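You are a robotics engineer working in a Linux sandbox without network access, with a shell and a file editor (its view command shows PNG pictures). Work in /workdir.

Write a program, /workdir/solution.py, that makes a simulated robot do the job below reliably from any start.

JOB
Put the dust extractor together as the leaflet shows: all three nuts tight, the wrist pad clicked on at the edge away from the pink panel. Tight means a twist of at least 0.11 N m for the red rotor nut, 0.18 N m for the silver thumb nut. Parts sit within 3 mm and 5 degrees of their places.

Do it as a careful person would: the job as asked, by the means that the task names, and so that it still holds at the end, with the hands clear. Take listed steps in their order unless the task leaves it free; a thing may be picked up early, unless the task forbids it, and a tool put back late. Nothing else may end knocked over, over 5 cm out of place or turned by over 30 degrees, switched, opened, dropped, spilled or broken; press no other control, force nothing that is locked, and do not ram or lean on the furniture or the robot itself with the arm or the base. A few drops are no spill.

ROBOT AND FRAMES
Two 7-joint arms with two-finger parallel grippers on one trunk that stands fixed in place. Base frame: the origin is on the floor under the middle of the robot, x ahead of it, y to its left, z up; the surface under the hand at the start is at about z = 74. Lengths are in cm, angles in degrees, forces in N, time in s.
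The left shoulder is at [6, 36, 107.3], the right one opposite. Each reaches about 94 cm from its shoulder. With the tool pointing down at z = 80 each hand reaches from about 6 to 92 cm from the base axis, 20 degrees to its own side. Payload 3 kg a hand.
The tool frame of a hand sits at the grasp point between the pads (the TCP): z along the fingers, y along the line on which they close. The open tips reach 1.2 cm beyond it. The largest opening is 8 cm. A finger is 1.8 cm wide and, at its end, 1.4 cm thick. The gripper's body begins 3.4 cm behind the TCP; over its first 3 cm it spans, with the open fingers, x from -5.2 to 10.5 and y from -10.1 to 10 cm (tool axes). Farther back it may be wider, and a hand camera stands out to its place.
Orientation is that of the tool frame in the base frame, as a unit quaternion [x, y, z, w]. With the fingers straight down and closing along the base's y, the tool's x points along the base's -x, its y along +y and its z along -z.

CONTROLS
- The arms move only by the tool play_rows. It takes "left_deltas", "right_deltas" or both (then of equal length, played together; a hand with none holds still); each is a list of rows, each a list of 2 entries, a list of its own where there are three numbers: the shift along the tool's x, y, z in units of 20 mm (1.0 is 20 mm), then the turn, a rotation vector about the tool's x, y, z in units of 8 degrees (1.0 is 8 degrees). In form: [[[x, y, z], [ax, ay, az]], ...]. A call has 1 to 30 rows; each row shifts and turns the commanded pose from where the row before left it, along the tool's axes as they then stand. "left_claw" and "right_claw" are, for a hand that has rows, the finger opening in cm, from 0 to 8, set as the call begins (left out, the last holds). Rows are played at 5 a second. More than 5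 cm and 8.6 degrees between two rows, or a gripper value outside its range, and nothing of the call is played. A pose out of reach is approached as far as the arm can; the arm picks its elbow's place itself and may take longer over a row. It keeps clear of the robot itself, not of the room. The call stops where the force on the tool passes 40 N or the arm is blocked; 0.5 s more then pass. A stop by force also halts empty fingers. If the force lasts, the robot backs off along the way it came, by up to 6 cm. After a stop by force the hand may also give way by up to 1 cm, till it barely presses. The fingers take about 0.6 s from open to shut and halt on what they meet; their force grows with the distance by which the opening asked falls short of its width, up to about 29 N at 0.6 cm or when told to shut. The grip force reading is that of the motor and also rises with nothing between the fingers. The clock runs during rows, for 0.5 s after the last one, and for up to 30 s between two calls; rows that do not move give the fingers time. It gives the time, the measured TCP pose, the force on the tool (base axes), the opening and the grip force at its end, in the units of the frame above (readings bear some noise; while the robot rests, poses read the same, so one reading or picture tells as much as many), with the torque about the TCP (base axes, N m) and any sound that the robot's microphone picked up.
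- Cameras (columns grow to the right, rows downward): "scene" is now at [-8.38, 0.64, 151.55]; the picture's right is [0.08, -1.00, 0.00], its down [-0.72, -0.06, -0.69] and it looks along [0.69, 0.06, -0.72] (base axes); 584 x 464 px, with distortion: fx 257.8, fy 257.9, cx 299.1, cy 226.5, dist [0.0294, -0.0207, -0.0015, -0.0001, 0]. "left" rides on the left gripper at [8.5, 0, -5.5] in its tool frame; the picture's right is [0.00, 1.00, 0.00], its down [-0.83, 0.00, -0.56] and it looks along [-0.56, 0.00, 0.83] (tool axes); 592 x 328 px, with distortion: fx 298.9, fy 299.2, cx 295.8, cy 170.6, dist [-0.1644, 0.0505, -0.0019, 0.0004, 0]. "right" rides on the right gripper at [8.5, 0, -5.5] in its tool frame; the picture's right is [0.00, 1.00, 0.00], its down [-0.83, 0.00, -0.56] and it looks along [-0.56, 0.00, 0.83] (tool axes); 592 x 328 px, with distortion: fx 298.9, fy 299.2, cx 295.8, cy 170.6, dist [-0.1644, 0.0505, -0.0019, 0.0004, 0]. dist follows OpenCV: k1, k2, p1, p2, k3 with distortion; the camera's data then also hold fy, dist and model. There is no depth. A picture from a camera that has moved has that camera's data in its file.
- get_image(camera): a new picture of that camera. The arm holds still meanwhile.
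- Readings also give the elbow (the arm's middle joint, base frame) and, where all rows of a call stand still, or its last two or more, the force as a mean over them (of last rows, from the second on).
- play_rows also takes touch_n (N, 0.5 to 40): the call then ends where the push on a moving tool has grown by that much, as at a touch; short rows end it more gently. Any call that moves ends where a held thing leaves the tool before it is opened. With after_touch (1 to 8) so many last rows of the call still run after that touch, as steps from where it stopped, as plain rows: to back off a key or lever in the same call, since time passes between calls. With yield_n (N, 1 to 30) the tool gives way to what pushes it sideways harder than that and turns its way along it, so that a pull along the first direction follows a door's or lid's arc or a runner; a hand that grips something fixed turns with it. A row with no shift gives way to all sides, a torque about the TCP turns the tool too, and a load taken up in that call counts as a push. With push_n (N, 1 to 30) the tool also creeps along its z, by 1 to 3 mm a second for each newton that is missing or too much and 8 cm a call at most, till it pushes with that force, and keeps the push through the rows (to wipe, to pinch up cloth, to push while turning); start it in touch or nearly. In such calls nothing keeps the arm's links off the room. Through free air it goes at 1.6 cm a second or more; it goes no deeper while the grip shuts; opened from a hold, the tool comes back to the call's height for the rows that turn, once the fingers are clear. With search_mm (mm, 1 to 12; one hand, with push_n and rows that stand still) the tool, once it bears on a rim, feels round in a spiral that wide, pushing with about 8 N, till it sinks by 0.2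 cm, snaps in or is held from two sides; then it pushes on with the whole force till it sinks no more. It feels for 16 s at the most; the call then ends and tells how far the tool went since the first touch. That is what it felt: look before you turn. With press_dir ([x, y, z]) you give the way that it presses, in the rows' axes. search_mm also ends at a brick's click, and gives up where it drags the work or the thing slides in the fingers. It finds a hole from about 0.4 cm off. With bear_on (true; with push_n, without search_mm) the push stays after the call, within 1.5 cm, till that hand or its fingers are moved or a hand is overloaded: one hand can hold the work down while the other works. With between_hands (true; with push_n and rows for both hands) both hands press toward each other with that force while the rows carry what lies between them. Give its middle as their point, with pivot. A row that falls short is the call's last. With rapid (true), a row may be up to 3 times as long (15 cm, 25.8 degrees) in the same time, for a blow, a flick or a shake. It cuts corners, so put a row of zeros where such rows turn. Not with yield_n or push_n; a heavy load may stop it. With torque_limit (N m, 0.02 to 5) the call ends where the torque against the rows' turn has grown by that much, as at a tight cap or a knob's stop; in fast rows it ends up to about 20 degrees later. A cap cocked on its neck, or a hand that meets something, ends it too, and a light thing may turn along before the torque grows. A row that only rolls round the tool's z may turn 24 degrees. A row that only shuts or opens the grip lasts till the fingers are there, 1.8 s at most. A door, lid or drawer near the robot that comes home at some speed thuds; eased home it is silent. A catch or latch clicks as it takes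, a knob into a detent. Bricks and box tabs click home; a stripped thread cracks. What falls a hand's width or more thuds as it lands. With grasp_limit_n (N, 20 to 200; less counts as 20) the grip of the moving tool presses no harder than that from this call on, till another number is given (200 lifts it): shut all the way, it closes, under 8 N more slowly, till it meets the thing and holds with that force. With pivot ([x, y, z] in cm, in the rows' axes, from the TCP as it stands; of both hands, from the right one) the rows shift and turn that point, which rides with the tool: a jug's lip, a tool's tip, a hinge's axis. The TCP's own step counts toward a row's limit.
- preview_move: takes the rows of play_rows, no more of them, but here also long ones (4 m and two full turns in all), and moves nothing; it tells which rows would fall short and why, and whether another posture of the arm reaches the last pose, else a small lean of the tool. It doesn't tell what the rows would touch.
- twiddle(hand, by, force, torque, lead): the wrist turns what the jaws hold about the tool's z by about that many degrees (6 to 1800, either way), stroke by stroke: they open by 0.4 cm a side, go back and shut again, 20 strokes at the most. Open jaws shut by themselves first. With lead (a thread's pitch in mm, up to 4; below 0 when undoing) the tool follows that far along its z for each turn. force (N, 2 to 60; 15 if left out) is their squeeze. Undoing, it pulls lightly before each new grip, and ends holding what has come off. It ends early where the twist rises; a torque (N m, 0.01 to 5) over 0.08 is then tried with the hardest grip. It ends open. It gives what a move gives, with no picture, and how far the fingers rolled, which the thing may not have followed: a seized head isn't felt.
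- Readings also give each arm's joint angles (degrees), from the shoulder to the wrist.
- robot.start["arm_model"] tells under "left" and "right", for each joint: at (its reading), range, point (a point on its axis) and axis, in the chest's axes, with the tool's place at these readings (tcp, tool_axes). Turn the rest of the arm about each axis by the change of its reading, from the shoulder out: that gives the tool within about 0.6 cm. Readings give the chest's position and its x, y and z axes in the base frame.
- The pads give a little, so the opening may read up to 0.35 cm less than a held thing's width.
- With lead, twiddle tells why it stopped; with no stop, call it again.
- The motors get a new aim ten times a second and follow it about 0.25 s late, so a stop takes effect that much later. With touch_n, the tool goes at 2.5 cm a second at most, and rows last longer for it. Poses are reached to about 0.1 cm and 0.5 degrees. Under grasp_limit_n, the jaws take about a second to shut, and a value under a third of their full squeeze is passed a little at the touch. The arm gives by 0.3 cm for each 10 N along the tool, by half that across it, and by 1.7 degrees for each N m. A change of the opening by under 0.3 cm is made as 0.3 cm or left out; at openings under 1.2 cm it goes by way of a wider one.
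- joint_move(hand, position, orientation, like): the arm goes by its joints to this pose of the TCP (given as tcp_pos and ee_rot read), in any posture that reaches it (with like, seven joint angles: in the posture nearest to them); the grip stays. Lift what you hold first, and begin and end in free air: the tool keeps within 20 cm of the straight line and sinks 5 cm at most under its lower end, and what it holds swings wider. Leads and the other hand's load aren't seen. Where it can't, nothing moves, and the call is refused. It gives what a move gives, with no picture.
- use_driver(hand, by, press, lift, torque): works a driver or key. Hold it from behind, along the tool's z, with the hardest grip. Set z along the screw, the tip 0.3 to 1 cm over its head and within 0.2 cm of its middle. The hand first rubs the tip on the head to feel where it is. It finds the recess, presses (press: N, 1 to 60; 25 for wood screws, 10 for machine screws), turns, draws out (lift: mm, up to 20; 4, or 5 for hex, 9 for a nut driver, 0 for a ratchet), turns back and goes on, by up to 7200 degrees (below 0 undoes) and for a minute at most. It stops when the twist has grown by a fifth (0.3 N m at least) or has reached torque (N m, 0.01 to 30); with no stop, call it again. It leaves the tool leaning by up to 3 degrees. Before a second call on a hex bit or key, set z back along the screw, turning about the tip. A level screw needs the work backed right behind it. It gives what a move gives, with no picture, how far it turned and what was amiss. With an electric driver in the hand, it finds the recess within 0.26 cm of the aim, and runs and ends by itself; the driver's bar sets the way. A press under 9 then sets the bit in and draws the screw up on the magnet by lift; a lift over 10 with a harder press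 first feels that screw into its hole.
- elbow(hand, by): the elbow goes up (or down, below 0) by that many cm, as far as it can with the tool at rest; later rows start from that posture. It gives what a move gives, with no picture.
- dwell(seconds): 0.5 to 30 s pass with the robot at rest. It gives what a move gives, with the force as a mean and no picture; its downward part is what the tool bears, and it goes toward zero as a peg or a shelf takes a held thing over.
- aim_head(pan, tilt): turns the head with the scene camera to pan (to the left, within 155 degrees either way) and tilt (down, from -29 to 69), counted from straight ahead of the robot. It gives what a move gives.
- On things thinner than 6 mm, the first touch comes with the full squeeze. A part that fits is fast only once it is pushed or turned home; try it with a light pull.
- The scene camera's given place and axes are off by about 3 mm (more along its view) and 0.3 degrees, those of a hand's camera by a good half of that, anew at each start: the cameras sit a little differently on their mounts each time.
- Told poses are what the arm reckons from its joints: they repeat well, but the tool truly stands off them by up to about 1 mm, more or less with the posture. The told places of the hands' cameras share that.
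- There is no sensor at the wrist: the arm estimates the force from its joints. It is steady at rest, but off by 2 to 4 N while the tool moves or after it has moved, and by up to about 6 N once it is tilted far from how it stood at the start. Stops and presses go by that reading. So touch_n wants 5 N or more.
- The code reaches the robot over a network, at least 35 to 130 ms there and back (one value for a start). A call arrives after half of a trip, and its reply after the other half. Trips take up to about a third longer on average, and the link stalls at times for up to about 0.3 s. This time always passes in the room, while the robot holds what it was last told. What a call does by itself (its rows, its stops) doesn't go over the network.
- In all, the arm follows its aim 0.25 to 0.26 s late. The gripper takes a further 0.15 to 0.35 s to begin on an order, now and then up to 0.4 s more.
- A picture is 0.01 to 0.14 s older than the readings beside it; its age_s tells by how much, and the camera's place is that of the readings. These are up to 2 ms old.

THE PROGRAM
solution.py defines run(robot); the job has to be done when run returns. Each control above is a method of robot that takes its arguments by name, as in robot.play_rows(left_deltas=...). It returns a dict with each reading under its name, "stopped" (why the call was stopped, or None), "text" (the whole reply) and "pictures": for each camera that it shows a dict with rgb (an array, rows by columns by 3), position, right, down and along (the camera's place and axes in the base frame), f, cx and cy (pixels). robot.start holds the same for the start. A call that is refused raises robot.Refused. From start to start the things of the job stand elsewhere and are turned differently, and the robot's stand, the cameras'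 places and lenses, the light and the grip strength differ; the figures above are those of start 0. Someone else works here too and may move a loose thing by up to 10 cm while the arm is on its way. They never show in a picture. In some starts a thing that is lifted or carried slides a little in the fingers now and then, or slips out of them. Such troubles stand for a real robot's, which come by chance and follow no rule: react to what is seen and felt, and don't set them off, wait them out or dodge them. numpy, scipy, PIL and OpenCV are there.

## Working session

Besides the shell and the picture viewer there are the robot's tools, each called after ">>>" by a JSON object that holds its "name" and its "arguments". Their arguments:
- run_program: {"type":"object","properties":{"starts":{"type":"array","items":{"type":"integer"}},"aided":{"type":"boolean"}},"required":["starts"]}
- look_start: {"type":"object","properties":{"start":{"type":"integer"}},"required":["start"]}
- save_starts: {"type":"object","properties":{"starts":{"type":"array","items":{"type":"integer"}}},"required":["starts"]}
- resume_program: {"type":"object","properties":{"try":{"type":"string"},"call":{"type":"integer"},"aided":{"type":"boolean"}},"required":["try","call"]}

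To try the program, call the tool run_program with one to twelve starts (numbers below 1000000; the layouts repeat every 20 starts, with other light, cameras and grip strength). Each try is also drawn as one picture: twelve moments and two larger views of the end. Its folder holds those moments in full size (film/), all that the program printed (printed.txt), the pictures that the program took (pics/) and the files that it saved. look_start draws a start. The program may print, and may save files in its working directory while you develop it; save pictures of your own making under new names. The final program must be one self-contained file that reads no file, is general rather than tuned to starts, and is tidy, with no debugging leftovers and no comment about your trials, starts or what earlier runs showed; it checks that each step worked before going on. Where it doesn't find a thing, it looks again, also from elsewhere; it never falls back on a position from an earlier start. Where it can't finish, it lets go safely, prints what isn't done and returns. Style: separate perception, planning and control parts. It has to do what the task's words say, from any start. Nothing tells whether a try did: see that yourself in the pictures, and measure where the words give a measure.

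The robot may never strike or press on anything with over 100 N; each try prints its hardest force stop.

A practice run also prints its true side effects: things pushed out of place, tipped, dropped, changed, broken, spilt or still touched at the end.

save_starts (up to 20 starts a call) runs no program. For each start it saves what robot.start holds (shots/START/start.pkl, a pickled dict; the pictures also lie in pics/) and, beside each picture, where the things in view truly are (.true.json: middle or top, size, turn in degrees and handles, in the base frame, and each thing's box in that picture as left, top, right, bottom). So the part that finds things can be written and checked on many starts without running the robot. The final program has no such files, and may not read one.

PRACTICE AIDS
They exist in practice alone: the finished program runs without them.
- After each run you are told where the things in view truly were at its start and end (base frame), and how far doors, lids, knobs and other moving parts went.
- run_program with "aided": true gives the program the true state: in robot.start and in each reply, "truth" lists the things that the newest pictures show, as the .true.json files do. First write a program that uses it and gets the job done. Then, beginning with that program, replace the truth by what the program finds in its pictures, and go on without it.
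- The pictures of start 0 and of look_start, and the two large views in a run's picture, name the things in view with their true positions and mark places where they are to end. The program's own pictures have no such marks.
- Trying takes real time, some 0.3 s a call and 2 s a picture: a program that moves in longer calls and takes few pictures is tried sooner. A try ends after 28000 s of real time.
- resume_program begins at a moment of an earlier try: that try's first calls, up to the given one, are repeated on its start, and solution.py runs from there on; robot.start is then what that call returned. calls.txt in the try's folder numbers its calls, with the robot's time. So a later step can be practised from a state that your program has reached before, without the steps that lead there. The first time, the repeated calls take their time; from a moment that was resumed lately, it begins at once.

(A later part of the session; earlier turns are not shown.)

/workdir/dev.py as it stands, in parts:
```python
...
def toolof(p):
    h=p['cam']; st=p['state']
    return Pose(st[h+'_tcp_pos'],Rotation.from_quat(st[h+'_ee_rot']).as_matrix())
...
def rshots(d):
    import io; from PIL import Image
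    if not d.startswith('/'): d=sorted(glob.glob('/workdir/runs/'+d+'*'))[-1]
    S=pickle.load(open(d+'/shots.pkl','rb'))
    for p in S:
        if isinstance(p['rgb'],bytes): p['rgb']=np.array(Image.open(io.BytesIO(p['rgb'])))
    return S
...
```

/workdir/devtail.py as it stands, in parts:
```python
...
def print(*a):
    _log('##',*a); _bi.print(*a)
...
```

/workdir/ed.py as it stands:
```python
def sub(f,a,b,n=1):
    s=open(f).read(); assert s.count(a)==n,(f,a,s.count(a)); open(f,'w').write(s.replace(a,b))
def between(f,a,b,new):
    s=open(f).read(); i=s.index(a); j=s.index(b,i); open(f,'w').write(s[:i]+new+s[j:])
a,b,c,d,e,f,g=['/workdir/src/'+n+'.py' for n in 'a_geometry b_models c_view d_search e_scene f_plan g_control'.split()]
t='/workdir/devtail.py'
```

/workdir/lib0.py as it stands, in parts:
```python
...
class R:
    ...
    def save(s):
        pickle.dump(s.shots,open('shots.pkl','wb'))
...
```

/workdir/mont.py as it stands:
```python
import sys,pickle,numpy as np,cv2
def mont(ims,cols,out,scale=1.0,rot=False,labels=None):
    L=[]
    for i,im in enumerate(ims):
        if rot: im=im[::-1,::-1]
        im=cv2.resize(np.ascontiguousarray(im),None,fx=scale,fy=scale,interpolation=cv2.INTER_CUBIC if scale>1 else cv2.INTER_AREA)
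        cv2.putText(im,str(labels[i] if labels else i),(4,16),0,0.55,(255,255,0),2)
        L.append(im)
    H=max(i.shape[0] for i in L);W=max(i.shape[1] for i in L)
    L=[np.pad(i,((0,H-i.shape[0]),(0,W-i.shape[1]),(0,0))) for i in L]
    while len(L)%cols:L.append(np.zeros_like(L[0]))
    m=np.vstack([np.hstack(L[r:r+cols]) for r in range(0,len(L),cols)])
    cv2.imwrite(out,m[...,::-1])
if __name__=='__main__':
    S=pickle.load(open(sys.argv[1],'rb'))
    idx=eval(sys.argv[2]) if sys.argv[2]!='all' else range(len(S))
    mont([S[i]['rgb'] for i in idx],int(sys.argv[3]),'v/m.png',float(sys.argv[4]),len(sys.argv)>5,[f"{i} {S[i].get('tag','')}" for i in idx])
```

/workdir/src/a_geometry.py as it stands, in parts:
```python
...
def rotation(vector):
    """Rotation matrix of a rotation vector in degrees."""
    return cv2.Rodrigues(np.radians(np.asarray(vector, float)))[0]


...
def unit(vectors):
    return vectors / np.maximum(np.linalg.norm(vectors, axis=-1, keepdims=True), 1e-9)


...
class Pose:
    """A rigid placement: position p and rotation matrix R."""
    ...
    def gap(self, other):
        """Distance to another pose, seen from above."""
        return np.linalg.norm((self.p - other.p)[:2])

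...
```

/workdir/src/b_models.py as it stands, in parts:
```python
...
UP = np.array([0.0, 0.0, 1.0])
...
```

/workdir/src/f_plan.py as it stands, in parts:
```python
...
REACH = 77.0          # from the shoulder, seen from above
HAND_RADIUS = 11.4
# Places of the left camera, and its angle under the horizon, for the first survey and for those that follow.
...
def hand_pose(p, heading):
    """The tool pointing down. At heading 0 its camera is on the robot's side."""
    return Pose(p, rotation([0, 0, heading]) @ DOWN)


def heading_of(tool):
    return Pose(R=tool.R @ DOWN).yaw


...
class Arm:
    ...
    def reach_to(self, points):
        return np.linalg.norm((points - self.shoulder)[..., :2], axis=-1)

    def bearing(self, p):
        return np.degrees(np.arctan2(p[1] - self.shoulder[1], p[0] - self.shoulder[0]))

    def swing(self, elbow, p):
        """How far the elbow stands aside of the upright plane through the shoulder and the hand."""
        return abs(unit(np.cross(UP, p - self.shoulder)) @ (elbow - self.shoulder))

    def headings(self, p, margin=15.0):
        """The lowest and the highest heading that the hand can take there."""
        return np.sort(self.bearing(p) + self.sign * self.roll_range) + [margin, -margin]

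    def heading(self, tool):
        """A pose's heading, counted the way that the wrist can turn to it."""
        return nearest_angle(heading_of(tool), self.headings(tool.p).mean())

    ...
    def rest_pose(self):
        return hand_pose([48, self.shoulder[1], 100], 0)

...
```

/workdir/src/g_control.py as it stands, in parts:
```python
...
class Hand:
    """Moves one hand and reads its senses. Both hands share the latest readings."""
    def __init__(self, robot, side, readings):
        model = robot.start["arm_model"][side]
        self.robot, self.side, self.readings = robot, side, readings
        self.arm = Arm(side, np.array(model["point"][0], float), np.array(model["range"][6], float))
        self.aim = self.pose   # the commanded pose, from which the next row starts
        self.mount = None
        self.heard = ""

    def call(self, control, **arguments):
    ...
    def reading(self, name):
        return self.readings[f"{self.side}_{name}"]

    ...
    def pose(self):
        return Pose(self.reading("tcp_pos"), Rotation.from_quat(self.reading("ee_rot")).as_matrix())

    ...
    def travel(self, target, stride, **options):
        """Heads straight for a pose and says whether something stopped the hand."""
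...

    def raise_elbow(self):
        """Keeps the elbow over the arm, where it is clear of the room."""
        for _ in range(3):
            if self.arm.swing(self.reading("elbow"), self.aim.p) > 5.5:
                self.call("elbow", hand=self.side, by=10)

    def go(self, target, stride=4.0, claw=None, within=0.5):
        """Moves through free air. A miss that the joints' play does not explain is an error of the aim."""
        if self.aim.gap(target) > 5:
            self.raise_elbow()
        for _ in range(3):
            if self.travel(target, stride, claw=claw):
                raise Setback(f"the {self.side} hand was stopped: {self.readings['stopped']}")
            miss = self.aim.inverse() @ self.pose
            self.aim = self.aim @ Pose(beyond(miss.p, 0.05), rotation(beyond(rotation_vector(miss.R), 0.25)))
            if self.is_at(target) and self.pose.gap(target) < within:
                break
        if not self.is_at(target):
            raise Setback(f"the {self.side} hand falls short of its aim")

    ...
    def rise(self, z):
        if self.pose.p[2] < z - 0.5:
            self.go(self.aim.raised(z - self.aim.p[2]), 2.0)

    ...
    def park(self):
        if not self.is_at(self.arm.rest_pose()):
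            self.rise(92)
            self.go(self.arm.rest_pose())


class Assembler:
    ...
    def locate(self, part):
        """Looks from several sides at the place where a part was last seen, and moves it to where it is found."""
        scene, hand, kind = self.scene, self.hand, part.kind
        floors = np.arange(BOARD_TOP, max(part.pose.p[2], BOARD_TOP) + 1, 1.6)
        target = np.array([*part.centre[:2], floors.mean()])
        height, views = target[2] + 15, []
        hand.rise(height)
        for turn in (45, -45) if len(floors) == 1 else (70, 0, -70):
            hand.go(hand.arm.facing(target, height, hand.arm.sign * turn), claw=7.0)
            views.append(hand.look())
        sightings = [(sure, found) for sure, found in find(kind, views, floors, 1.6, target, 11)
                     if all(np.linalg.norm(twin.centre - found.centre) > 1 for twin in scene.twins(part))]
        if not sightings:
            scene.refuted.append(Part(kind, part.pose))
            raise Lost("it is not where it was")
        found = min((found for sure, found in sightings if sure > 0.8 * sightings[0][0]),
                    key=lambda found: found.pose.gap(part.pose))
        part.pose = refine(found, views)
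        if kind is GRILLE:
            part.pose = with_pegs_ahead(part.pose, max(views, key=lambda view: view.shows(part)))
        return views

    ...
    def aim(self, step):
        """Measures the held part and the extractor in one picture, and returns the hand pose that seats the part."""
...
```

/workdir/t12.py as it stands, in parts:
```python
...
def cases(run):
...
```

```bash
cd /workdir && echo == 11; W=250 ./L2 024_start11 "falls short" 12 1; echo == 8;  W=200 ./L2 024_start8 "came down" 16 0 | grep -v " c1[01]"; echo == 13; W=250 ./L2 024_start13 "arm was blocked" 14 2
```

```text
== 11
618.5 track_level grille (66.38 -3.76 81.43 y-93.5 t0.0) 0.73 n184 moved 0.18 T[66.4 -3.8 81.4 y-94 t0] 
618.5 judge silver nut sup 0.53 col 1.00 [ 0.02 0.06 -0.03] tilt 0.4
618.5 seated True T[66.0 -11.3 81.7 y-146 t0] T[66.4 -3.7 74.0 y-93 t0]
618.5 > complete silver nut call 357
618.5 > make_room silver nut call 357
621.5 c358 l 9 {'claw': 7.0} p [77.47, 7.41, 89.78] h23.3 F [0.0, -1.5, -0.1] w 7.06 0.0 j7 43.3 ey 24.09 
624.7 c360 l 12 {'claw': 7.0} p [78.65, 10.35, 89.78] h-64.2 F [-1.2, -0.6, 0.9] w 7.06 0.1 j7 -41.1 ey 27.61 
624.7 find silver nut 0.63(94.50 -6.65 74.25 y1.7 t41.6) 0.61(92.67 3.34 74.55 y1.8 t41.6) 0.60(92.30 5.75 74.56 y1.7 t42.0) 1.5s
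624.7 located (93.80 4.12 73.48 y1.5 t41.7) T[66.0 -11.3 81.7 y-146 t0]
627.9 c362 l 10 {'claw': 4.0} p [82.09, 9.04, 89.77] h-48.4 F [-0.5, -0.2, 0.0] w 4.06 0.0 j7 -27.8 ey 25.3 
628.8 c363 l 8 {'claw': 4.0} p [82.06, 9.05, 89.76] h-47.9 F [-0.2, 0.2, 0.2] w 4.06 0.0 j7 -27.3 ey 25.3 
629.6 c364 l 8 {'claw': 4.0} p [82.06, 9.05, 89.76] h-47.4 F [0.1, 0.3, 0.1] w 4.06 0.1 j7 -26.8 ey 25.3 
629.6 ## silver nut: the left hand falls short of its aim
629.6 > let_go call 364
== 8
196.0 > make_room red nut call 110
206.4 find red nut 0.77(38.13 18.48 74.00 y0.0 t1.3) 2.1s
206.4 located (38.11 18.47 74.00 y0.0 t0.0) T[38.1 18.4 74.0 y-126 t0]
214.8 approach (38.11 18.46 74.00 y0.1 t0.0) T[38.1 18.4 74.0 y-126 t0] heading -30
216.1 c121 l 2 {'claw': 4.0} p [38.11, 18.51, 80.89] h-30.0 F [1.2, -2.8, 0.0] w 4.0 0.1 j7 23.6 ey 35.6 
217.3 c122 l 3 p [38.14, 18.47, 77.51] h-30.0 F [1.2, -0.8, 1.2] w 4.0 0.1 j7 36.9 ey 35.5 
219.4 c123 l 9 {'touch_n': 6.0} p [38.13, 18.46, 76.03] h-30.0 F [0.3, -1.0, 0.7] w 4.0 0.0 j7 41.9 ey 35.0 ['stopped in row 7 : the force on the tool changed by as much as was asked']
220.4 c124 l 4 {'touch_n': 6.0} p [38.13, 18.47, 76.03] h-30.0 F [-0.4, -1.0, 1.1] w 4.0 0.1 j7 41.9 ey 35.0 ['stopped in row 2 : the force on the tool changed by as much as was asked']
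220.4 ## red nut: the fingers came down on something
== 13
549.8 c337 l 3 p [55.33, -8.89, 83.24] h21.6 F [1.9, -1.9, -1.3] w 2.51 32.1 j7 30.7 ey 5.61 
550.9 c338 l 3 p [55.27, -8.94, 83.24] h15.7 F [0.9, -3.8, 0.0] w 2.51 32.0 j7 24.8 ey 5.61 
552.0 c339 l 1 {'claw': 3.37} p [55.3, -8.85, 83.22] h15.2 F [0.3, -0.5, 0.4] w 3.4 0.1 j7 24.2 ey 5.7 
552.0 twist 0.270
553.0 c340 l 1 {'claw': 4.0} p [55.3, -8.85, 83.22] h15.2 F [0.3, -0.5, 0.3] w 4.0 0.1 j7 24.2 ey 5.7 
554.5 c341 l 5 p [55.3, -8.83, 90.0] h15.2 F [0.8, -1.1, -0.6] w 4.0 0.1 j7 25.7 ey 6.7 
556.7 c342 l 8 {'claw': 6.0} p [56.06, -5.11, 92.06] h-39.6 F [1.2, 0.0, -0.2] w 6.0 0.2 j7 -29.8 ey 9.0 
556.7 track_level grille (56.79 -1.50 81.45 y-103.6 t0.0) 0.73 n184 moved 0.19 T[56.8 -1.6 81.4 y-103 t0] 
556.7 judge silver nut sup 0.55 col 1.00 [-0. 0.03 0.08] tilt 0.4
556.7 seated True T[55.0 -9.0 81.7 y-165 t0] T[56.8 -1.6 74.0 y-104 t0]
556.7 > complete silver nut call 343
556.7 > make_room silver nut call 343
559.0 c344 l 0 {'hand': 'left', 'by': 10} p [56.09, -5.12, 92.09] h-39.4 F [1.0, -0.8, -0.4] w 6.0 0.1 j7 -8.3 ey 18.7 
561.8 c345 l 11 {'claw': 7.0} p [40.95, 30.88, 89.91] h37.0 F [0.4, -0.9, -1.3] w 7.02 0.0 j7 67.8 ey 45.49 
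564.9 c347 l 11 {'claw': 7.0} p [41.04, 32.92, 89.65] h-8.0 F [-0.2, -0.5, 0.8] w 7.02 0.1 j7 24.4 ey 47.62 ['the left forearm leant on something, up to 74 N', 'hardest press of base, trunk or arm so far: 74 N', 'stopped in row 7 : the arm was blocke
564.9 ## silver nut: the left hand was stopped: stopped in row 7 : the arm was blocked (forearm on something outside)
564.9 > let_go call 347
```

```bash
cd /workdir && for d in runs/024_start*; do echo $d L $(grep -E "c[0-9]+ l " $d/log.txt | sed -E 's/.* ey ([-0-9.]+).*/\1/' | sort -n | sed -n '1p;$p') R $(grep -E "c[0-9]+ r " $d/log.txt | sed -E 's/.* ey ([-0-9.]+).*/\1/' | sort -n | sed -n '1p;$p') elbowcalls $(grep -c "'by': 10" $d/log.txt); done; python3 - <<'E'
import pickle,numpy as np
s=pickle.load(open('/workdir/shots/0/start.pkl','rb'))
m=s['arm_model']['left']
for k,v in m.items(): print(k,np.round(np.array(v),2).tolist())
E
cat > x3.py <<'E'
def run(robot):
    R=dict(robot.start); h=Hand(robot,'left',R); _ST['R']=R
    Hand.raise_elbow=lambda self:None
    out=[]
    def show(t): 
        e=np.array(h.reading('elbow')); n=unit(np.cross(UP,h.pose.p-h.arm.shoulder))
        print(t,R['clock'],h.reading('tcp_pos'),'h%.0f'%h.heading,e,'off %.1f'%(n@(e-h.arm.shoulder)),h.reading('joint angles'))
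        out.append((h.aim.p,h.heading,h.reading('joint angles'),e))
    show('start')
    for x,y,z,hd in [(56,-5,92,-40),(41,31,90,37),(41,33,90,-8),(41,33,90,-8),(41,33,90,-60),(41,33,90,60),(41,33,90,0),(41,33,80,0),(41,33,90,0),(35,36,90,0),(35,36,80,0),(35,36,90,0),(60,10,90,0),(48,36,100,0)]:
        h.go(hand_pose([x,y,z],hd)); show('')
    _pk.dump((robot.start['arm_model'],out),open('ik.pkl','wb'))
E
./mk x3.py
```

```text
runs/024_start0 L 17.3 40.2 R -37.69 -18.59 elbowcalls 1
runs/024_start1 L 17.1 39.0 R -40.91 -20.49 elbowcalls 2
runs/024_start10 L 15.81 41.61 R -37.11 -23.89 elbowcalls 5
runs/024_start11 L 15.5 39.68 R -40.4 -23.49 elbowcalls 1
runs/024_start12 L 13.78 39.29 R -37.18 -20.92 elbowcalls 3
runs/024_start13 L 5.1 48.51 R -38.31 -20.3 elbowcalls 13
runs/024_start2 L 14.8 40.0 R -41.11 -24.09 elbowcalls 2
runs/024_start3 L 13.18 42.29 R -37.19 -22.41 elbowcalls 3
runs/024_start4 L 14.19 38.11 R -41.51 -24.19 elbowcalls 2
runs/024_start6 L 14.69 41.9 R -40.7 -24.89 elbowcalls 2
runs/024_start8 L 10.2 39.89 R -37.8 -24.42 elbowcalls 7
runs/024_start9 L 17.9 38.19 R -39.31 -20.09 elbowcalls 1
at [-1.16, -0.12, -0.1, 130.69, 0.0, 49.41, -1.26]
range [[-164.0, 164.0], [-99.0, 99.0], [-164.0, 164.0], [6.0, 174.0], [-164.0, 164.0], [-33.0, 179.0], [-209.0, 119.0]]
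point [[6.0, 36.0, 0.0], [6.0, 36.0, 0.0], [5.94, 36.0, 31.6], [14.18, 36.18, 31.62], [48.71, 36.94, 12.9], [48.71, 36.94, 12.9], [57.51, 37.14, 2.2]]
axis [[0.0, 0.0, -1.0], [-0.02, 1.0, 0.0], [0.0, 0.0, -1.0], [-0.02, 1.0, 0.0], [-0.76, -0.02, 0.65], [-0.02, 1.0, 0.0], [-0.0, 0.0, 1.0]]Traceback (most recent call last):
    return bound(*args, **kwds)
numpy._core._exceptions._UFuncOutputCastingError: Cannot cast ufunc 'multiply' output from dtype('float64') to dtype('bool') with casting rule 'same_kind'

During handling of the above exception, another exception occurred:

Traceback (most recent call last):
  File "<stdin>", line 4, in <module>
numpy._core._exceptions._UFuncOutputCastingError: Cannot cast ufunc 'multiply' output from dtype('float64') to dtype('bool') with casting rule 'same_kind'
```

>>> {"name": "run_program", "arguments": {"starts": [0], "aided": true}}

```text
start 0: the program crashed; ended at 4 s after 3 calls; force stops 0; side effects: none; picture: runs/025_start0/film.png
truly, at the start (base frame, cm): extractor housing middle [73.3, 4.3, 78.6], turned -1.0 degrees; extractor rotor middle [52.2, 27.9, 75.7], turned 28.0 degrees; filter frame middle [73.2, 34.7, 76.2], turned -92.0 degrees; filter cartridge middle [55.7, -10.0, 76.0], turned -179.0 degrees; filter cartridge middle [56.6, -20.6, 76.0], turned -90.0 degrees; extractor grille middle [76.7, -19.7, 75.6], turned -113.0 degrees; red rotor nut middle [49.6, 40.6, 75.3], turned 105.0 degrees; silver thumb nut middle [57.9, 42.7, 75.4], turned -92.0 degrees; silver thumb nut middle [63.2, 45.8, 75.4], turned 10.0 degrees; wrist pad middle [56.6, -28.8, 75.9], turned 0.0 degrees; rotor board middle [65.2, 34.9, 74.4], turned -92.0 degrees; filter board middle [65.6, -20.0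, 74.4], turned -90.0 degrees
truly, at the end (base frame, cm): extractor housing middle [73.3, 4.3, 78.6], turned -1.0 degrees; extractor rotor middle [52.2, 27.9, 75.7], turned 28.0 degrees; filter frame middle [73.2, 34.7, 76.2], turned -92.0 degrees; filter cartridge middle [55.7, -10.0, 76.0], turned -179.0 degrees; filter cartridge middle [56.6, -20.6, 76.0], turned -90.0 degrees; extractor grille middle [76.7, -19.7, 75.6], turned -113.0 degrees; red rotor nut middle [49.6, 40.6, 75.3], turned 105.0 degrees; silver thumb nut middle [57.9, 42.7, 75.4], turned -92.0 degrees; silver thumb nut middle [63.2, 45.8, 75.4], turned 10.0 degrees; wrist pad middle [56.6, -28.8, 75.9], turned 0.0 degrees; rotor board middle [65.2, 34.9, 74.4], turned -92.0 degrees; filter board middle [65.6, -20.0, 74.4], turned -90.0 degrees; dust extractor leaflet middle [95.6, 17.9, 87.3], turned -88.0 degrees
start 0.0 [57.52, 37.13, 99.51] h0 [ 14.2  36.2 138.9] off 0.0 [-1.2, -0.1, -0.1, 130.7, 0.0, 49.4, -1.3]
Traceback (most recent call last):
  File "solution.py", line 1580, in run
    h.go(hand_pose([x,y,z],hd)); show('')
    ~~~~^^^^^^^^^^^^^^^^^^^^^^^
  File "solution.py", line 1098, in go
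    raise Setback(f"the {self.side} hand falls short of its aim")
<run_path>.Setback: the left hand falls short of its aim
```

```bash
cd /workdir && sed -i "s/    out=\[\]/    out=[]; Hand(robot,'right',R).park()/" x3.py && ./mk x3.py
```

```text
(no output)
```

>>> {"name": "run_program", "arguments": {"starts": [0], "aided": true}}

```text
start 0: the program crashed; ended at 28 s after 14 calls; force stops 0; side effects: none; picture: runs/026_start0/film.png
truly, at the start (base frame, cm): extractor housing middle [73.3, 4.3, 78.6], turned -1.0 degrees; extractor rotor middle [52.2, 27.9, 75.7], turned 28.0 degrees; filter frame middle [73.2, 34.7, 76.2], turned -92.0 degrees; filter cartridge middle [55.7, -10.0, 76.0], turned -179.0 degrees; filter cartridge middle [56.6, -20.6, 76.0], turned -90.0 degrees; extractor grille middle [76.7, -19.7, 75.6], turned -113.0 degrees; red rotor nut middle [49.6, 40.6, 75.3], turned 105.0 degrees; silver thumb nut middle [57.9, 42.7, 75.4], turned -92.0 degrees; silver thumb nut middle [63.2, 45.8, 75.4], turned 10.0 degrees; wrist pad middle [56.6, -28.8, 75.9], turned 0.0 degrees; rotor board middle [65.2, 34.9, 74.4], turned -92.0 degrees; filter board middle [65.6, -20.0, 74.4], turned -90.0 degrees
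truly, at the end (base frame, cm): extractor housing middle [73.3, 4.3, 78.6], turned -1.0 degrees; extractor rotor middle [52.2, 27.9, 75.7], turned 28.0 degrees; filter frame middle [73.2, 34.7, 76.2], turned -92.0 degrees; filter cartridge middle [55.7, -10.0, 76.0], turned -179.0 degrees; filter cartridge middle [56.6, -20.6, 76.0], turned -90.0 degrees; extractor grille middle [76.7, -19.7, 75.6], turned -113.0 degrees; red rotor nut middle [49.6, 40.6, 75.3], turned 105.0 degrees; silver thumb nut middle [57.9, 42.7, 75.4], turned -92.0 degrees; silver thumb nut middle [63.2, 45.8, 75.4], turned 10.0 degrees; wrist pad middle [56.6, -28.8, 75.9], turned 0.0 degrees; rotor board middle [65.2, 34.9, 74.4], turned -92.0 degrees; filter board middle [65.6, -20.0, 74.4], turned -90.0 degrees; black powder jar middle [74.6, -44.0, 76.1], turned -90.0 degrees; purple powder jar middle [74.6, -50.5, 76.1], turned -90.0 degrees; yellow powder jar middle [81.1, -44.0, 76.1], turned -90.0 degrees; beige powder jar middle [81.1, -50.5, 76.1], turned -90.0 degrees
start 2.8 [57.52, 37.11, 99.51] h0 [ 14.2  36.2 138.9] off 0.0 [-1.2, -0.1, -0.1, 130.7, 0.0, 49.4, -1.3]
 5.7 [55.97, -5.03, 92.0] h-40 [ 24.91  25.1  131.6 ] off 3.6 [23.6, 27.8, 17.4, 104.4, -10.5, 49.3, 5.7]
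 8.5 [40.88, 30.98, 89.99] h37 [  6.19  35.61 140.01] off -0.4 [5.8, -14.2, 2.7, 164.6, 1.4, 29.5, 44.3]
 10.5 [41.01, 33.05, 90.0] h-8 [  6.2   36.91 139.92] off 0.9 [10.5, -14.5, -6.5, 164.7, -2.8, 29.7, -1.3]
 11.5 [41.01, 33.05, 90.0] h-8 [  6.2   36.91 139.92] off 0.9 [10.5, -14.5, -6.4, 164.7, -2.8, 29.7, -1.2]
 13.6 [41.03, 33.02, 90.01] h-60 [  6.3   38.11 139.91] off 2.1 [17.8, -14.7, -14.6, 164.5, -7.1, 30.1, -50.4]
 17.4 [40.98, 33.07, 90.04] h60 [  6.01  35.1  139.9 ] off -0.9 [-0.4, -14.6, 5.9, 164.8, 3.0, 29.6, 62.9]
 19.8 [40.98, 32.99, 90.04] h-0 [  6.1   36.5  139.99] off 0.5 [8.1, -14.6, -3.6, 164.8, -2.0, 29.8, 6.4]
 21.1 [40.98, 33.03, 79.98] h0 [ 18.4   34.6  137.52] off -0.3 [8.3, 7.9, -2.8, 163.7, 2.1, 8.4, 3.5]
 22.5 [40.95, 33.0, 90.04] h0 [  5.99  36.6  140.01] off 0.6 [8.3, -14.7, -3.9, 164.8, -2.2, 29.7, 6.6]
 24.4 [35.02, 35.99, 90.04] h0 [ -1.02  45.79 137.7 ] off 9.8 [28.7, -31.2, -38.8, 173.8, -33.6, 36.1, 22.5]
Traceback (most recent call last):
  File "solution.py", line 1580, in run
    h.go(hand_pose([x,y,z],hd)); show('')
    ~~~~^^^^^^^^^^^^^^^^^^^^^^^
  File "solution.py", line 1098, in go
    raise Setback(f"the {self.side} hand falls short of its aim")
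<run_path>.Setback: the left hand falls short of its aim
```

```bash
cd /workdir && python3 - <<'E'
from dev import *
for d in ('024_start8','024_start13','024_start3'):
    print(d)
    for i,p in enumerate(rshots(d)):
        st=p['state']
        if p['cam']=='left':
            t=toolof(p); r=np.linalg.norm(t.p[:2]-[6,36])
            e=np.array(st['left_elbow']); n=unit(np.cross(UP,t.p-[6,36,0]))
            if r<44: print(i,p['tag'][:14],np.round(t.p),'h%.0f r%.0f'%(heading_of(t),r),'off %.1f'%(n@(e-[6,36,0])),np.round(e),np.round(st['left_joint angles']).astype(int).tolist())
E
```

```text
024_start8
0 survey [ 48.  22. 105.] h-0 r44 off 0.0 [ 12.  34. 139.] [3, -3, 13, 123, 7, 83, 13]
15 locate rotor [35. 26. 90.] h26 r31 off -1.0 [  2.  36. 140.] [15, -22, 5, 172, 4, 29, 43]
16 locate rotor [36. 30. 90.] h-57 r31 off 3.1 [  3.  40. 140.] [24, -22, -16, 172, -12, 30, -37]
17 approach rotor [38. 27. 83.] h-15 r33 off 0.1 [ 13.  34. 139.] [20, -1, -5, 168, -1, 13, 1]
20 locate red nut [33. 40. 90.] h53 r27 off -23.1 [ -1.  12. 128.] [-57, -55, 68, 174, 64, 58, 3]
21 locate red nut [32. 44. 90.] h-28 r27 off -23.1 [  3.  11. 128.] [-65, -55, 68, 174, 64, 58, -86]
22 approach red n [34. 42. 82.] h-58 r29 off -19.3 [ 13.  18. 134.] [-86, -32, 96, 168, 77, 33, -122]
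23 locate red nut [35. 36. 90.] h45 r29 off -24.3 [ -1.  12. 128.] [-55, -54, 72, 169, 65, 58, 2]
24 locate red nut [35. 40. 90.] h-38 r29 off -17.1 [  2.  18. 134.] [-53, -39, 60, 171, 52, 45, -80]
25 approach red n [38. 37. 82.] h0 r32 off -16.9 [ 12.  19. 135.] [-84, -28, 101, 164, 70, 28, -50]
26 locate red nut [37. 35. 93.] h67 r31 off -26.2 [ -2.  10. 126.] [-56, -60, 68, 166, 62, 67, 26]
27 locate red nut [35. 37. 93.] h2 r29 off -21.0 [ -3.  15. 130.] [-49, -52, 58, 170, 53, 58, -37]
28 locate red nut [37. 40. 93.] h-63 r31 off -14.4 [ -0.  21. 136.] [-46, -38, 48, 169, 39, 46, -98]
29 approach red n [37. 37. 82.] h0 r31 off -14.1 [ 13.  22. 136.] [-86, -22, 101, 165, 65, 24, -47]
31 locate red nut [45. 16. 95.] h-27 r44 off -4.6 [  8.  30. 139.] [-20, -11, 48, 148, 12, 40, -9]
33 approach red n [38. 19. 81.] h-30 r37 off 6.1 [ 19.  36. 137.] [-24, 12, 44, 160, -35, 14, 24]
34 locate red nut [35. 18. 90.] h13 r35 off -13.8 [ -2.  24. 137.] [-24, -28, 64, 163, 43, 38, 15]
35 locate red nut [37. 21. 90.] h-70 r35 off -7.5 [  3.  29. 139.] [-13, -19, 45, 164, 25, 32, -62]
36 approach red n [38. 19. 81.] h-30 r37 off 6.9 [ 20.  36. 137.] [-28, 13, 47, 159, -39, 16, 26]
37 locate red nut [36. 18. 90.] h13 r35 off -14.6 [ -2.  24. 137.] [-26, -29, 66, 162, 45, 39, 14]
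38 locate red nut [37. 21. 90.] h-70 r35 off -7.9 [  2.  29. 139.] [-15, -20, 46, 164, 27, 33, -64]
39 approach red n [38. 18. 81.] h-30 r37 off 7.1 [ 20.  36. 137.] [-28, 13, 48, 159, -38, 15, 26]
40 locate red nut [35. 18. 90.] h13 r35 off -15.1 [ -2.  24. 136.] [-26, -30, 67, 163, 46, 40, 13]
41 locate red nut [37. 21. 90.] h-71 r35 off -8.2 [  2.  29. 139.] [-16, -20, 47, 164, 28, 33, -65]
42 approach red n [38. 18. 81.] h-30 r37 off 7.6 [ 20.  37. 137.] [-30, 14, 49, 159, -41, 16, 28]
024_start13
0 survey [ 48.  22. 104.] h0 r44 off 0.1 [ 12.  34. 139.] [7, -3, 9, 124, 7, 83, 13]
15 locate rotor [39. 22. 90.] h22 r36 off 0.1 [  7.  36. 140.] [23, -13, 0, 164, 0, 29, 45]
16 locate rotor [41. 26. 90.] h-62 r36 off 2.5 [  8.  38. 140.] [34, -13, -19, 163, -9, 30, -39]
17 approach rotor [42. 23. 83.] h-15 r38 off -0.6 [ 16.  32. 138.] [30, 5, -10, 160, 3, 16, 2]
20 locate red nut [32. 33. 90.] h37 r26 off -26.4 [ -8.  11. 123.] [-44, -65, 73, 174, 70, 67, 0]
21 locate red nut [32. 36. 90.] h-44 r26 off -26.5 [ -5.   9. 123.] [-52, -65, 73, 174, 70, 67, -90]
22 approach red n [34. 34. 82.] h0 r28 off -29.8 [  1.   6. 120.] [-64, -64, 98, 168, 92, 63, -51]
46 locate silver  [46. 31. 90.] h38 r41 off 2.7 [ 12.  38. 139.] [-130, 7, 136, 154, -9, 31, 52]
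47 locate silver  [47. 35. 90.] h-47 r41 off 4.7 [ 12.  41. 139.] [-121, 9, 120, 154, -15, 31, -35]
48 approach silve [49. 33. 82.] h-0 r43 off -7.1 [ 20.  28. 136.] [-130, -16, 140, 149, 30, 20, -17]
51 locate silver  [41. 31. 90.] h37 r35 off 9.6 [  8.  45. 138.] [-124, 21, 126, 163, -32, 34, 68]
52 locate silver  [41. 31. 90.] h37 r35 off 8.8 [  8.  45. 139.] [-126, 20, 128, 163, -30, 33, 66]
53 locate silver  [41. 31. 90.] h37 r35 off 8.3 [  7.  44. 139.] [-128, 19, 130, 163, -28, 33, 64]
54 locate silver  [41. 31. 90.] h37 r35 off 7.7 [  8.  44. 139.] [-130, 19, 132, 163, -26, 32, 64]
55 locate silver  [41. 31. 90.] h36 r35 off 7.4 [  8.  43. 139.] [-131, 18, 134, 163, -26, 32, 63]
56 locate silver  [41. 31. 90.] h37 r35 off 7.2 [  7.  43. 139.] [-132, 18, 135, 164, -25, 32, 62]
57 locate silver  [41. 31. 90.] h37 r35 off 6.9 [  7.  43. 139.] [-133, 18, 136, 164, -24, 32, 62]
024_start3
0 survey [ 48.  22. 105.] h-0 r44 off 0.1 [ 12.  34. 139.] [8, -3, 8, 123, 6, 83, 13]
15 locate rotor [44. 20. 90.] h22 r41 off 0.1 [ 12.  34. 139.] [23, -4, -1, 154, 0, 30, 44]
16 locate rotor [45. 24. 90.] h-62 r41 off 0.4 [ 12.  35. 139.] [24, -4, -8, 154, -1, 30, -45]
17 approach rotor [47. 21. 83.] h-15 r43 off -0.9 [ 19.  30. 137.] [28, 10, -7, 150, 4, 20, 2]
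24 locate red nut [38. 30. 90.] h35 r33 off 2.1 [  4.  38. 140.] [20, -18, -12, 169, -8, 29, 51]
25 locate red nut [39. 34. 90.] h-49 r33 off 6.2 [  4.  42. 139.] [31, -21, -34, 168, -22, 31, -31]
26 approach red n [40. 32. 82.] h0 r35 off -1.2 [ 16.  34. 138.] [33, 4, -25, 165, 8, 12, 1]
52 locate silver  [46. 31. 90.] h37 r40 off 0.9 [ 11.  36. 139.] [22, -6, -14, 155, -4, 30, 48]
53 locate silver  [46. 35. 90.] h-47 r40 off 1.4 [ 11.  37. 139.] [24, -6, -23, 155, -5, 30, -42]
54 approach silve [48. 33. 82.] h-0 r42 off -2.5 [ 20.  32. 137.] [24, 12, -17, 152, 11, 17, -3]
```

```bash
cd /workdir && cat > x3.py <<'E'
def run(robot):
    R=dict(robot.start); h=Hand(robot,'left',R); _ST['R']=R
    Hand.raise_elbow=lambda self:None
    g=Hand(robot,'right',R); g.park()
    def show(h,t): 
        e=np.array(h.reading('elbow')); n=unit(np.cross(UP,h.pose.p-h.arm.shoulder))
        print(t,R['clock'],np.round(h.reading('tcp_pos'),1),'h%.0f'%h.heading,np.round(e),'off %.1f'%(n@(e-h.arm.shoulder)),np.round(h.reading('joint angles')).astype(int).tolist())
    def jm(h,tucked):
        b=-h.arm.sign*h.arm.bearing(h.aim.p); roll=h.arm.sign*h.heading+b
        like=[b+70,35,-75,150,50,40,roll-40] if tucked else [b,0,0,140,0,40,roll]
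        r=h.call('joint_move',hand=h.side,position=h.aim.p.tolist(),orientation=Rotation.from_matrix(h.aim.R).as_quat().tolist(),like=like)
        print([l for l in r['text'].split('\n') if not l.startswith(('left_','right_','chest','head','clock'))]); show(h,'jm')
    for hh in (h,g):
      s=hh.arm.sign
      for it in [(51,36,90,0),True,(33,40,90,53),(32,44,90,-28),(34,42,82,-58),(34,42,77,-58),(34,42,86,-58),(38,18,90,0),(38,18,78,-30),(38,18,86,-30),(48,22,86,-30),False,(60,0,86,-30),(48,25,90,20),True,(41,31,90,37),(41,33,90,-8),(41,33,80,0),(41,33,86,0),(51,33,86,0),False]:
        try:
            if isinstance(it,bool): jm(hh,it)
            else: x,y,z,hd=it; hh.go(hand_pose([x,s*y,z+2],s*hd)); show(hh,'')
        except Setback as e: print(e); show(hh,'!')
      hh.park()
E
./mk x3.py
```

```text
(no output)
```

>>> {"name": "run_program", "arguments": {"starts": [0], "aided": true}}

```text
start 0: the program ran to its end; ended at 96 s after 47 calls; force stops 0; side effects: none; picture: runs/027_start0/film.png
truly, at the start (base frame, cm): extractor housing middle [73.3, 4.3, 78.6], turned -1.0 degrees; extractor rotor middle [52.2, 27.9, 75.7], turned 28.0 degrees; filter frame middle [73.2, 34.7, 76.2], turned -92.0 degrees; filter cartridge middle [55.7, -10.0, 76.0], turned -179.0 degrees; filter cartridge middle [56.6, -20.6, 76.0], turned -90.0 degrees; extractor grille middle [76.7, -19.7, 75.6], turned -113.0 degrees; red rotor nut middle [49.6, 40.6, 75.3], turned 105.0 degrees; silver thumb nut middle [57.9, 42.7, 75.4], turned -92.0 degrees; silver thumb nut middle [63.2, 45.8, 75.4], turned 10.0 degrees; wrist pad middle [56.6, -28.8, 75.9], turned 0.0 degrees; rotor board middle [65.2, 34.9, 74.4], turned -92.0 degrees;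 filter board middle [65.6, -20.0, 74.4], turned -90.0 degrees
truly, at the end (base frame, cm): extractor housing middle [73.3, 4.3, 78.6], turned -1.0 degrees; extractor rotor middle [52.2, 27.9, 75.7], turned 28.0 degrees; filter frame middle [73.2, 34.7, 76.2], turned -92.0 degrees; filter cartridge middle [55.7, -10.0, 76.0], turned -179.0 degrees; filter cartridge middle [56.6, -20.6, 76.0], turned -90.0 degrees; extractor grille middle [76.7, -19.7, 75.6], turned -113.0 degrees; red rotor nut middle [49.6, 40.6, 75.3], turned 105.0 degrees; silver thumb nut middle [57.9, 42.7, 75.4], turned -92.0 degrees; silver thumb nut middle [63.2, 45.8, 75.4], turned 10.0 degrees; wrist pad middle [56.6, -28.8, 75.9], turned 0.0 degrees; rotor board middle [65.2, 34.9, 74.4], turned -92.0 degrees; filter board middle [65.6, -20.0, 74.4], turned -90.0 degrees; black powder jar middle [74.6, -44.0, 76.1], turned -90.0 degrees; purple powder jar middle [74.6, -50.5, 76.1], turned -90.0 degrees; yellow powder jar middle [81.1, -44.0, 76.1], turned -90.0 degrees; beige powder jar middle [81.1, -50.5, 76.1], turned -90.0 degrees
104, -2, 45, 5]
 32.2 [48.2 25.1 92. ] h20 [ 12.  35. 139.] off 0.4 [23, -4, -9, 149, -1, 35, 35]
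[]
jm 36.5 [48.2 25.1 92. ] h20 [  8.  20. 136.] off -15.0 [114, 28, -96, 147, 41, 45, 5]
 37.9 [41. 31. 92.] h37 [  2.  18. 134.] off -18.7 [128, 38, -112, 160, 50, 49, 10]
 39.8 [41. 33. 92.] h-8 [  3.  22. 137.] off -14.3 [132, 31, -120, 162, 41, 43, -32]
 41.5 [41. 33. 82.] h-0 [ 15.  30. 138.] off -5.6 [75, 9, -62, 163, 31, 15, -17]
 43.2 [41. 33. 88.] h-0 [  7.  25. 138.] off -11.0 [127, 21, -113, 163, 38, 32, -22]
 44.8 [51. 33. 88.] h-0 [ 16.  29. 138.] off -6.7 [75, 12, -68, 146, 22, 32, -12]
[]
jm 47.5 [50.9 33.  88. ] h-0 [ 16.  35. 138.] off -0.2 [8, 4, -4, 147, 1, 29, 3]
 51.7 [ 51.1 -36.   92. ] h0 [ 13. -36. 139.] off -0.2 [11, -2, -11, 146, -1, 36, 0]
[]
jm 54.9 [ 51. -36.  92.] h0 [ 13. -21. 136.] off 14.6 [95, 27, -92, 144, 40, 45, -29]
 57.0 [ 33. -40.  92.] h-53 [ -2. -12. 128.] off 22.3 [126, 56, -119, 173, 58, 60, 6]
 59.8 [ 32. -44.  92.] h28 [  0. -14. 130.] off 19.9 [121, 52, -123, 174, 53, 55, -81]
 61.4 [ 34.  -41.9  84. ] h58 [ 10. -23. 137.] off 13.7 [110, 24, -103, 171, 60, 27, -110]
 62.8 [ 34. -42.  79.] h58 [ 18. -29. 137.] off 9.4 [58, 13, -52, 168, 68, 12, -118]
 64.7 [ 34. -42.  88.] h58 [  4. -19. 135.] off 16.2 [122, 36, -117, 172, 54, 40, -106]
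 66.9 [ 38. -18.  92.] h-0 [ -7. -13. 127.] off 26.3 [138, 55, -102, 156, 64, 63, -15]
 68.5 [ 38.1 -18.   80. ] h30 [  1. -10. 127.] off 25.0 [118, 48, -73, 153, 81, 46, -54]
 69.8 [ 38. -18.  88.] h30 [ -4. -14. 129.] off 24.3 [134, 48, -94, 156, 67, 54, -46]
 71.2 [ 48. -22.  88.] h30 [  7. -11. 129.] off 23.0 [107, 46, -84, 143, 63, 53, -55]
[]
jm 74.5 [ 48. -22.  88.] h30 [ 15. -33. 138.] off 0.1 [24, 3, -5, 149, 1, 28, -13]
 76.7 [60.  0. 88.] h30 [ 26. -24. 130.] off -0.6 [31, 31, 3, 105, -2, 45, 5]
 79.1 [ 48. -25.  92.] h-20 [ 12. -35. 139.] off -0.4 [23, -4, -9, 149, -1, 35, 35]
[]
jm 82.4 [ 48.  -24.9  92. ] h-20 [  6. -12. 129.] off 23.3 [111, 47, -94, 144, 59, 58, -6]
 83.8 [ 41. -31.  92.] h-37 [  1. -12. 129.] off 24.7 [121, 52, -105, 158, 61, 60, 2]
 85.8 [ 41. -33.  92.] h8 [  2. -15. 132.] off 21.2 [122, 43, -109, 160, 54, 53, -42]
 87.2 [ 40.9 -33.   82. ] h0 [ 12. -16. 133.] off 18.9 [97, 32, -76, 158, 69, 34, -42]
 88.3 [ 41. -33.  88.] h0 [  5. -16. 133.] off 19.8 [116, 37, -99, 160, 59, 44, -36]
 89.7 [ 51. -33.  88.] h0 [ 14. -17. 133.] off 18.4 [89, 35, -81, 143, 53, 44, -33]
[]
jm 93.0 [ 51. -33.  88.] h0 [ 16. -35. 138.] off 0.2 [8, 4, -4, 147, 1, 29, 3]
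```

```bash
cd /workdir && cat > /tmp/p.py <<'E'
from ed import *
between(f,'    def swing(self, elbow, p):','    def headings(self, p','''    def posture(self, tool, inward):
        """Rough joint angles for a hand pose, with the elbow over the arm or swung inward."""
        turn = -self.sign * self.bearing(tool.p)
        upright = np.array([turn, 10, 0, 135, 0, 40, turn + self.sign * self.heading(tool)])
        return upright + inward * np.array([85, 30, -90, 10, 55, 10, -35])

''')
sub(f,'''HAND_RADIUS = 11.4''','''NEAR = 38.0           # nearer the shoulder than this, the arm reaches only with its elbow swung aside
HAND_RADIUS = 11.4''')
sub(f,'hand_pose([48, self.shoulder[1], 100], 0)','hand_pose([52, self.shoulder[1], 100], 0)')
between(g,'    def raise_elbow(self):','    def go(self','''    def set_elbow(self, inward):
        """Brings the elbow over the arm or swings it inward; swung outward, it could meet the room."""
        self.call("joint_move", hand=self.side, position=self.aim.p.tolist(),
                  orientation=Rotation.from_matrix(self.aim.R).as_quat().tolist(),
                  like=self.arm.posture(self.aim, inward).tolist())
        self.elbow_inward = inward

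    def mind_elbow(self, p):
        """Prepares the elbow for work at a place. It changes sides with the hand high and in the open."""
        inward = self.arm.reach_to(p) < NEAR + 4 * self.elbow_inward
        if inward != self.elbow_inward:
            bearing = self.arm.bearing(p if inward else self.aim.p)
            self.rise(92)
            place = self.arm.shoulder + rotation([0, 0, bearing]) @ [NEAR + 10, 0, 0]
            self.move(Pose([*place[:2], self.aim.p[2]], self.aim.R))
            self.set_elbow(inward)
        elif not inward and abs(self.reading("joint angles")[2]) > 30 and self.aim.p[2] > 89:
            self.set_elbow(False)

''')
between(g,'    def go(self','            if self.travel(target, stride, claw=claw):','''    def go(self, target, stride=4.0, claw=None, within=0.5):
        if self.aim.gap(target) > 6:
            self.mind_elbow(target.p)
        self.move(target, stride, claw, within)

    def move(self, target, stride=4.0, claw=None, within=0.5):
        """Moves through free air. A miss that the joints' play does not explain is an error of the aim."""
        for _ in range(3):
''')
sub(g,'''        self.mount = None
''','''        self.elbow_inward = False
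        self.mount = None
''')
sub(g,'''        hand.rise(height)
        for turn''','''        hand.rise(height)
        hand.mind_elbow(target)
        for turn''')
E
python3 /tmp/p.py; ./mk; cat > t13.py <<'E'
from t12 import *
C=cases('022')
S=rshots('024_start10'); idx=[i for i,p in enumerate(S) if p['tag']=='locate frame']; print(idx)
C.append(dict(start='10',kind='frame',dist='real',shots=[S[i] for i in idx[2:5]],res=''))
rows=[]
for n in map(int,sys.argv[1:]):
    c=C[n]; rows.append(np.hstack([cv2.resize(np.ascontiguousarray(p['rgb'][::-1,::-1]),None,fx=0.8,fy=0.8,interpolation=cv2.INTER_AREA) for p in c['shots']]))
Image.fromarray(np.vstack(rows)).save('v/a.png')
E
python3 t13.py 4 -1 5 9 14 | tail -1
```

```text
[25, 26, 28, 29, 30, 42, 43, 51, 52, 64, 65, 66, 75, 76, 77, 87, 88]
```

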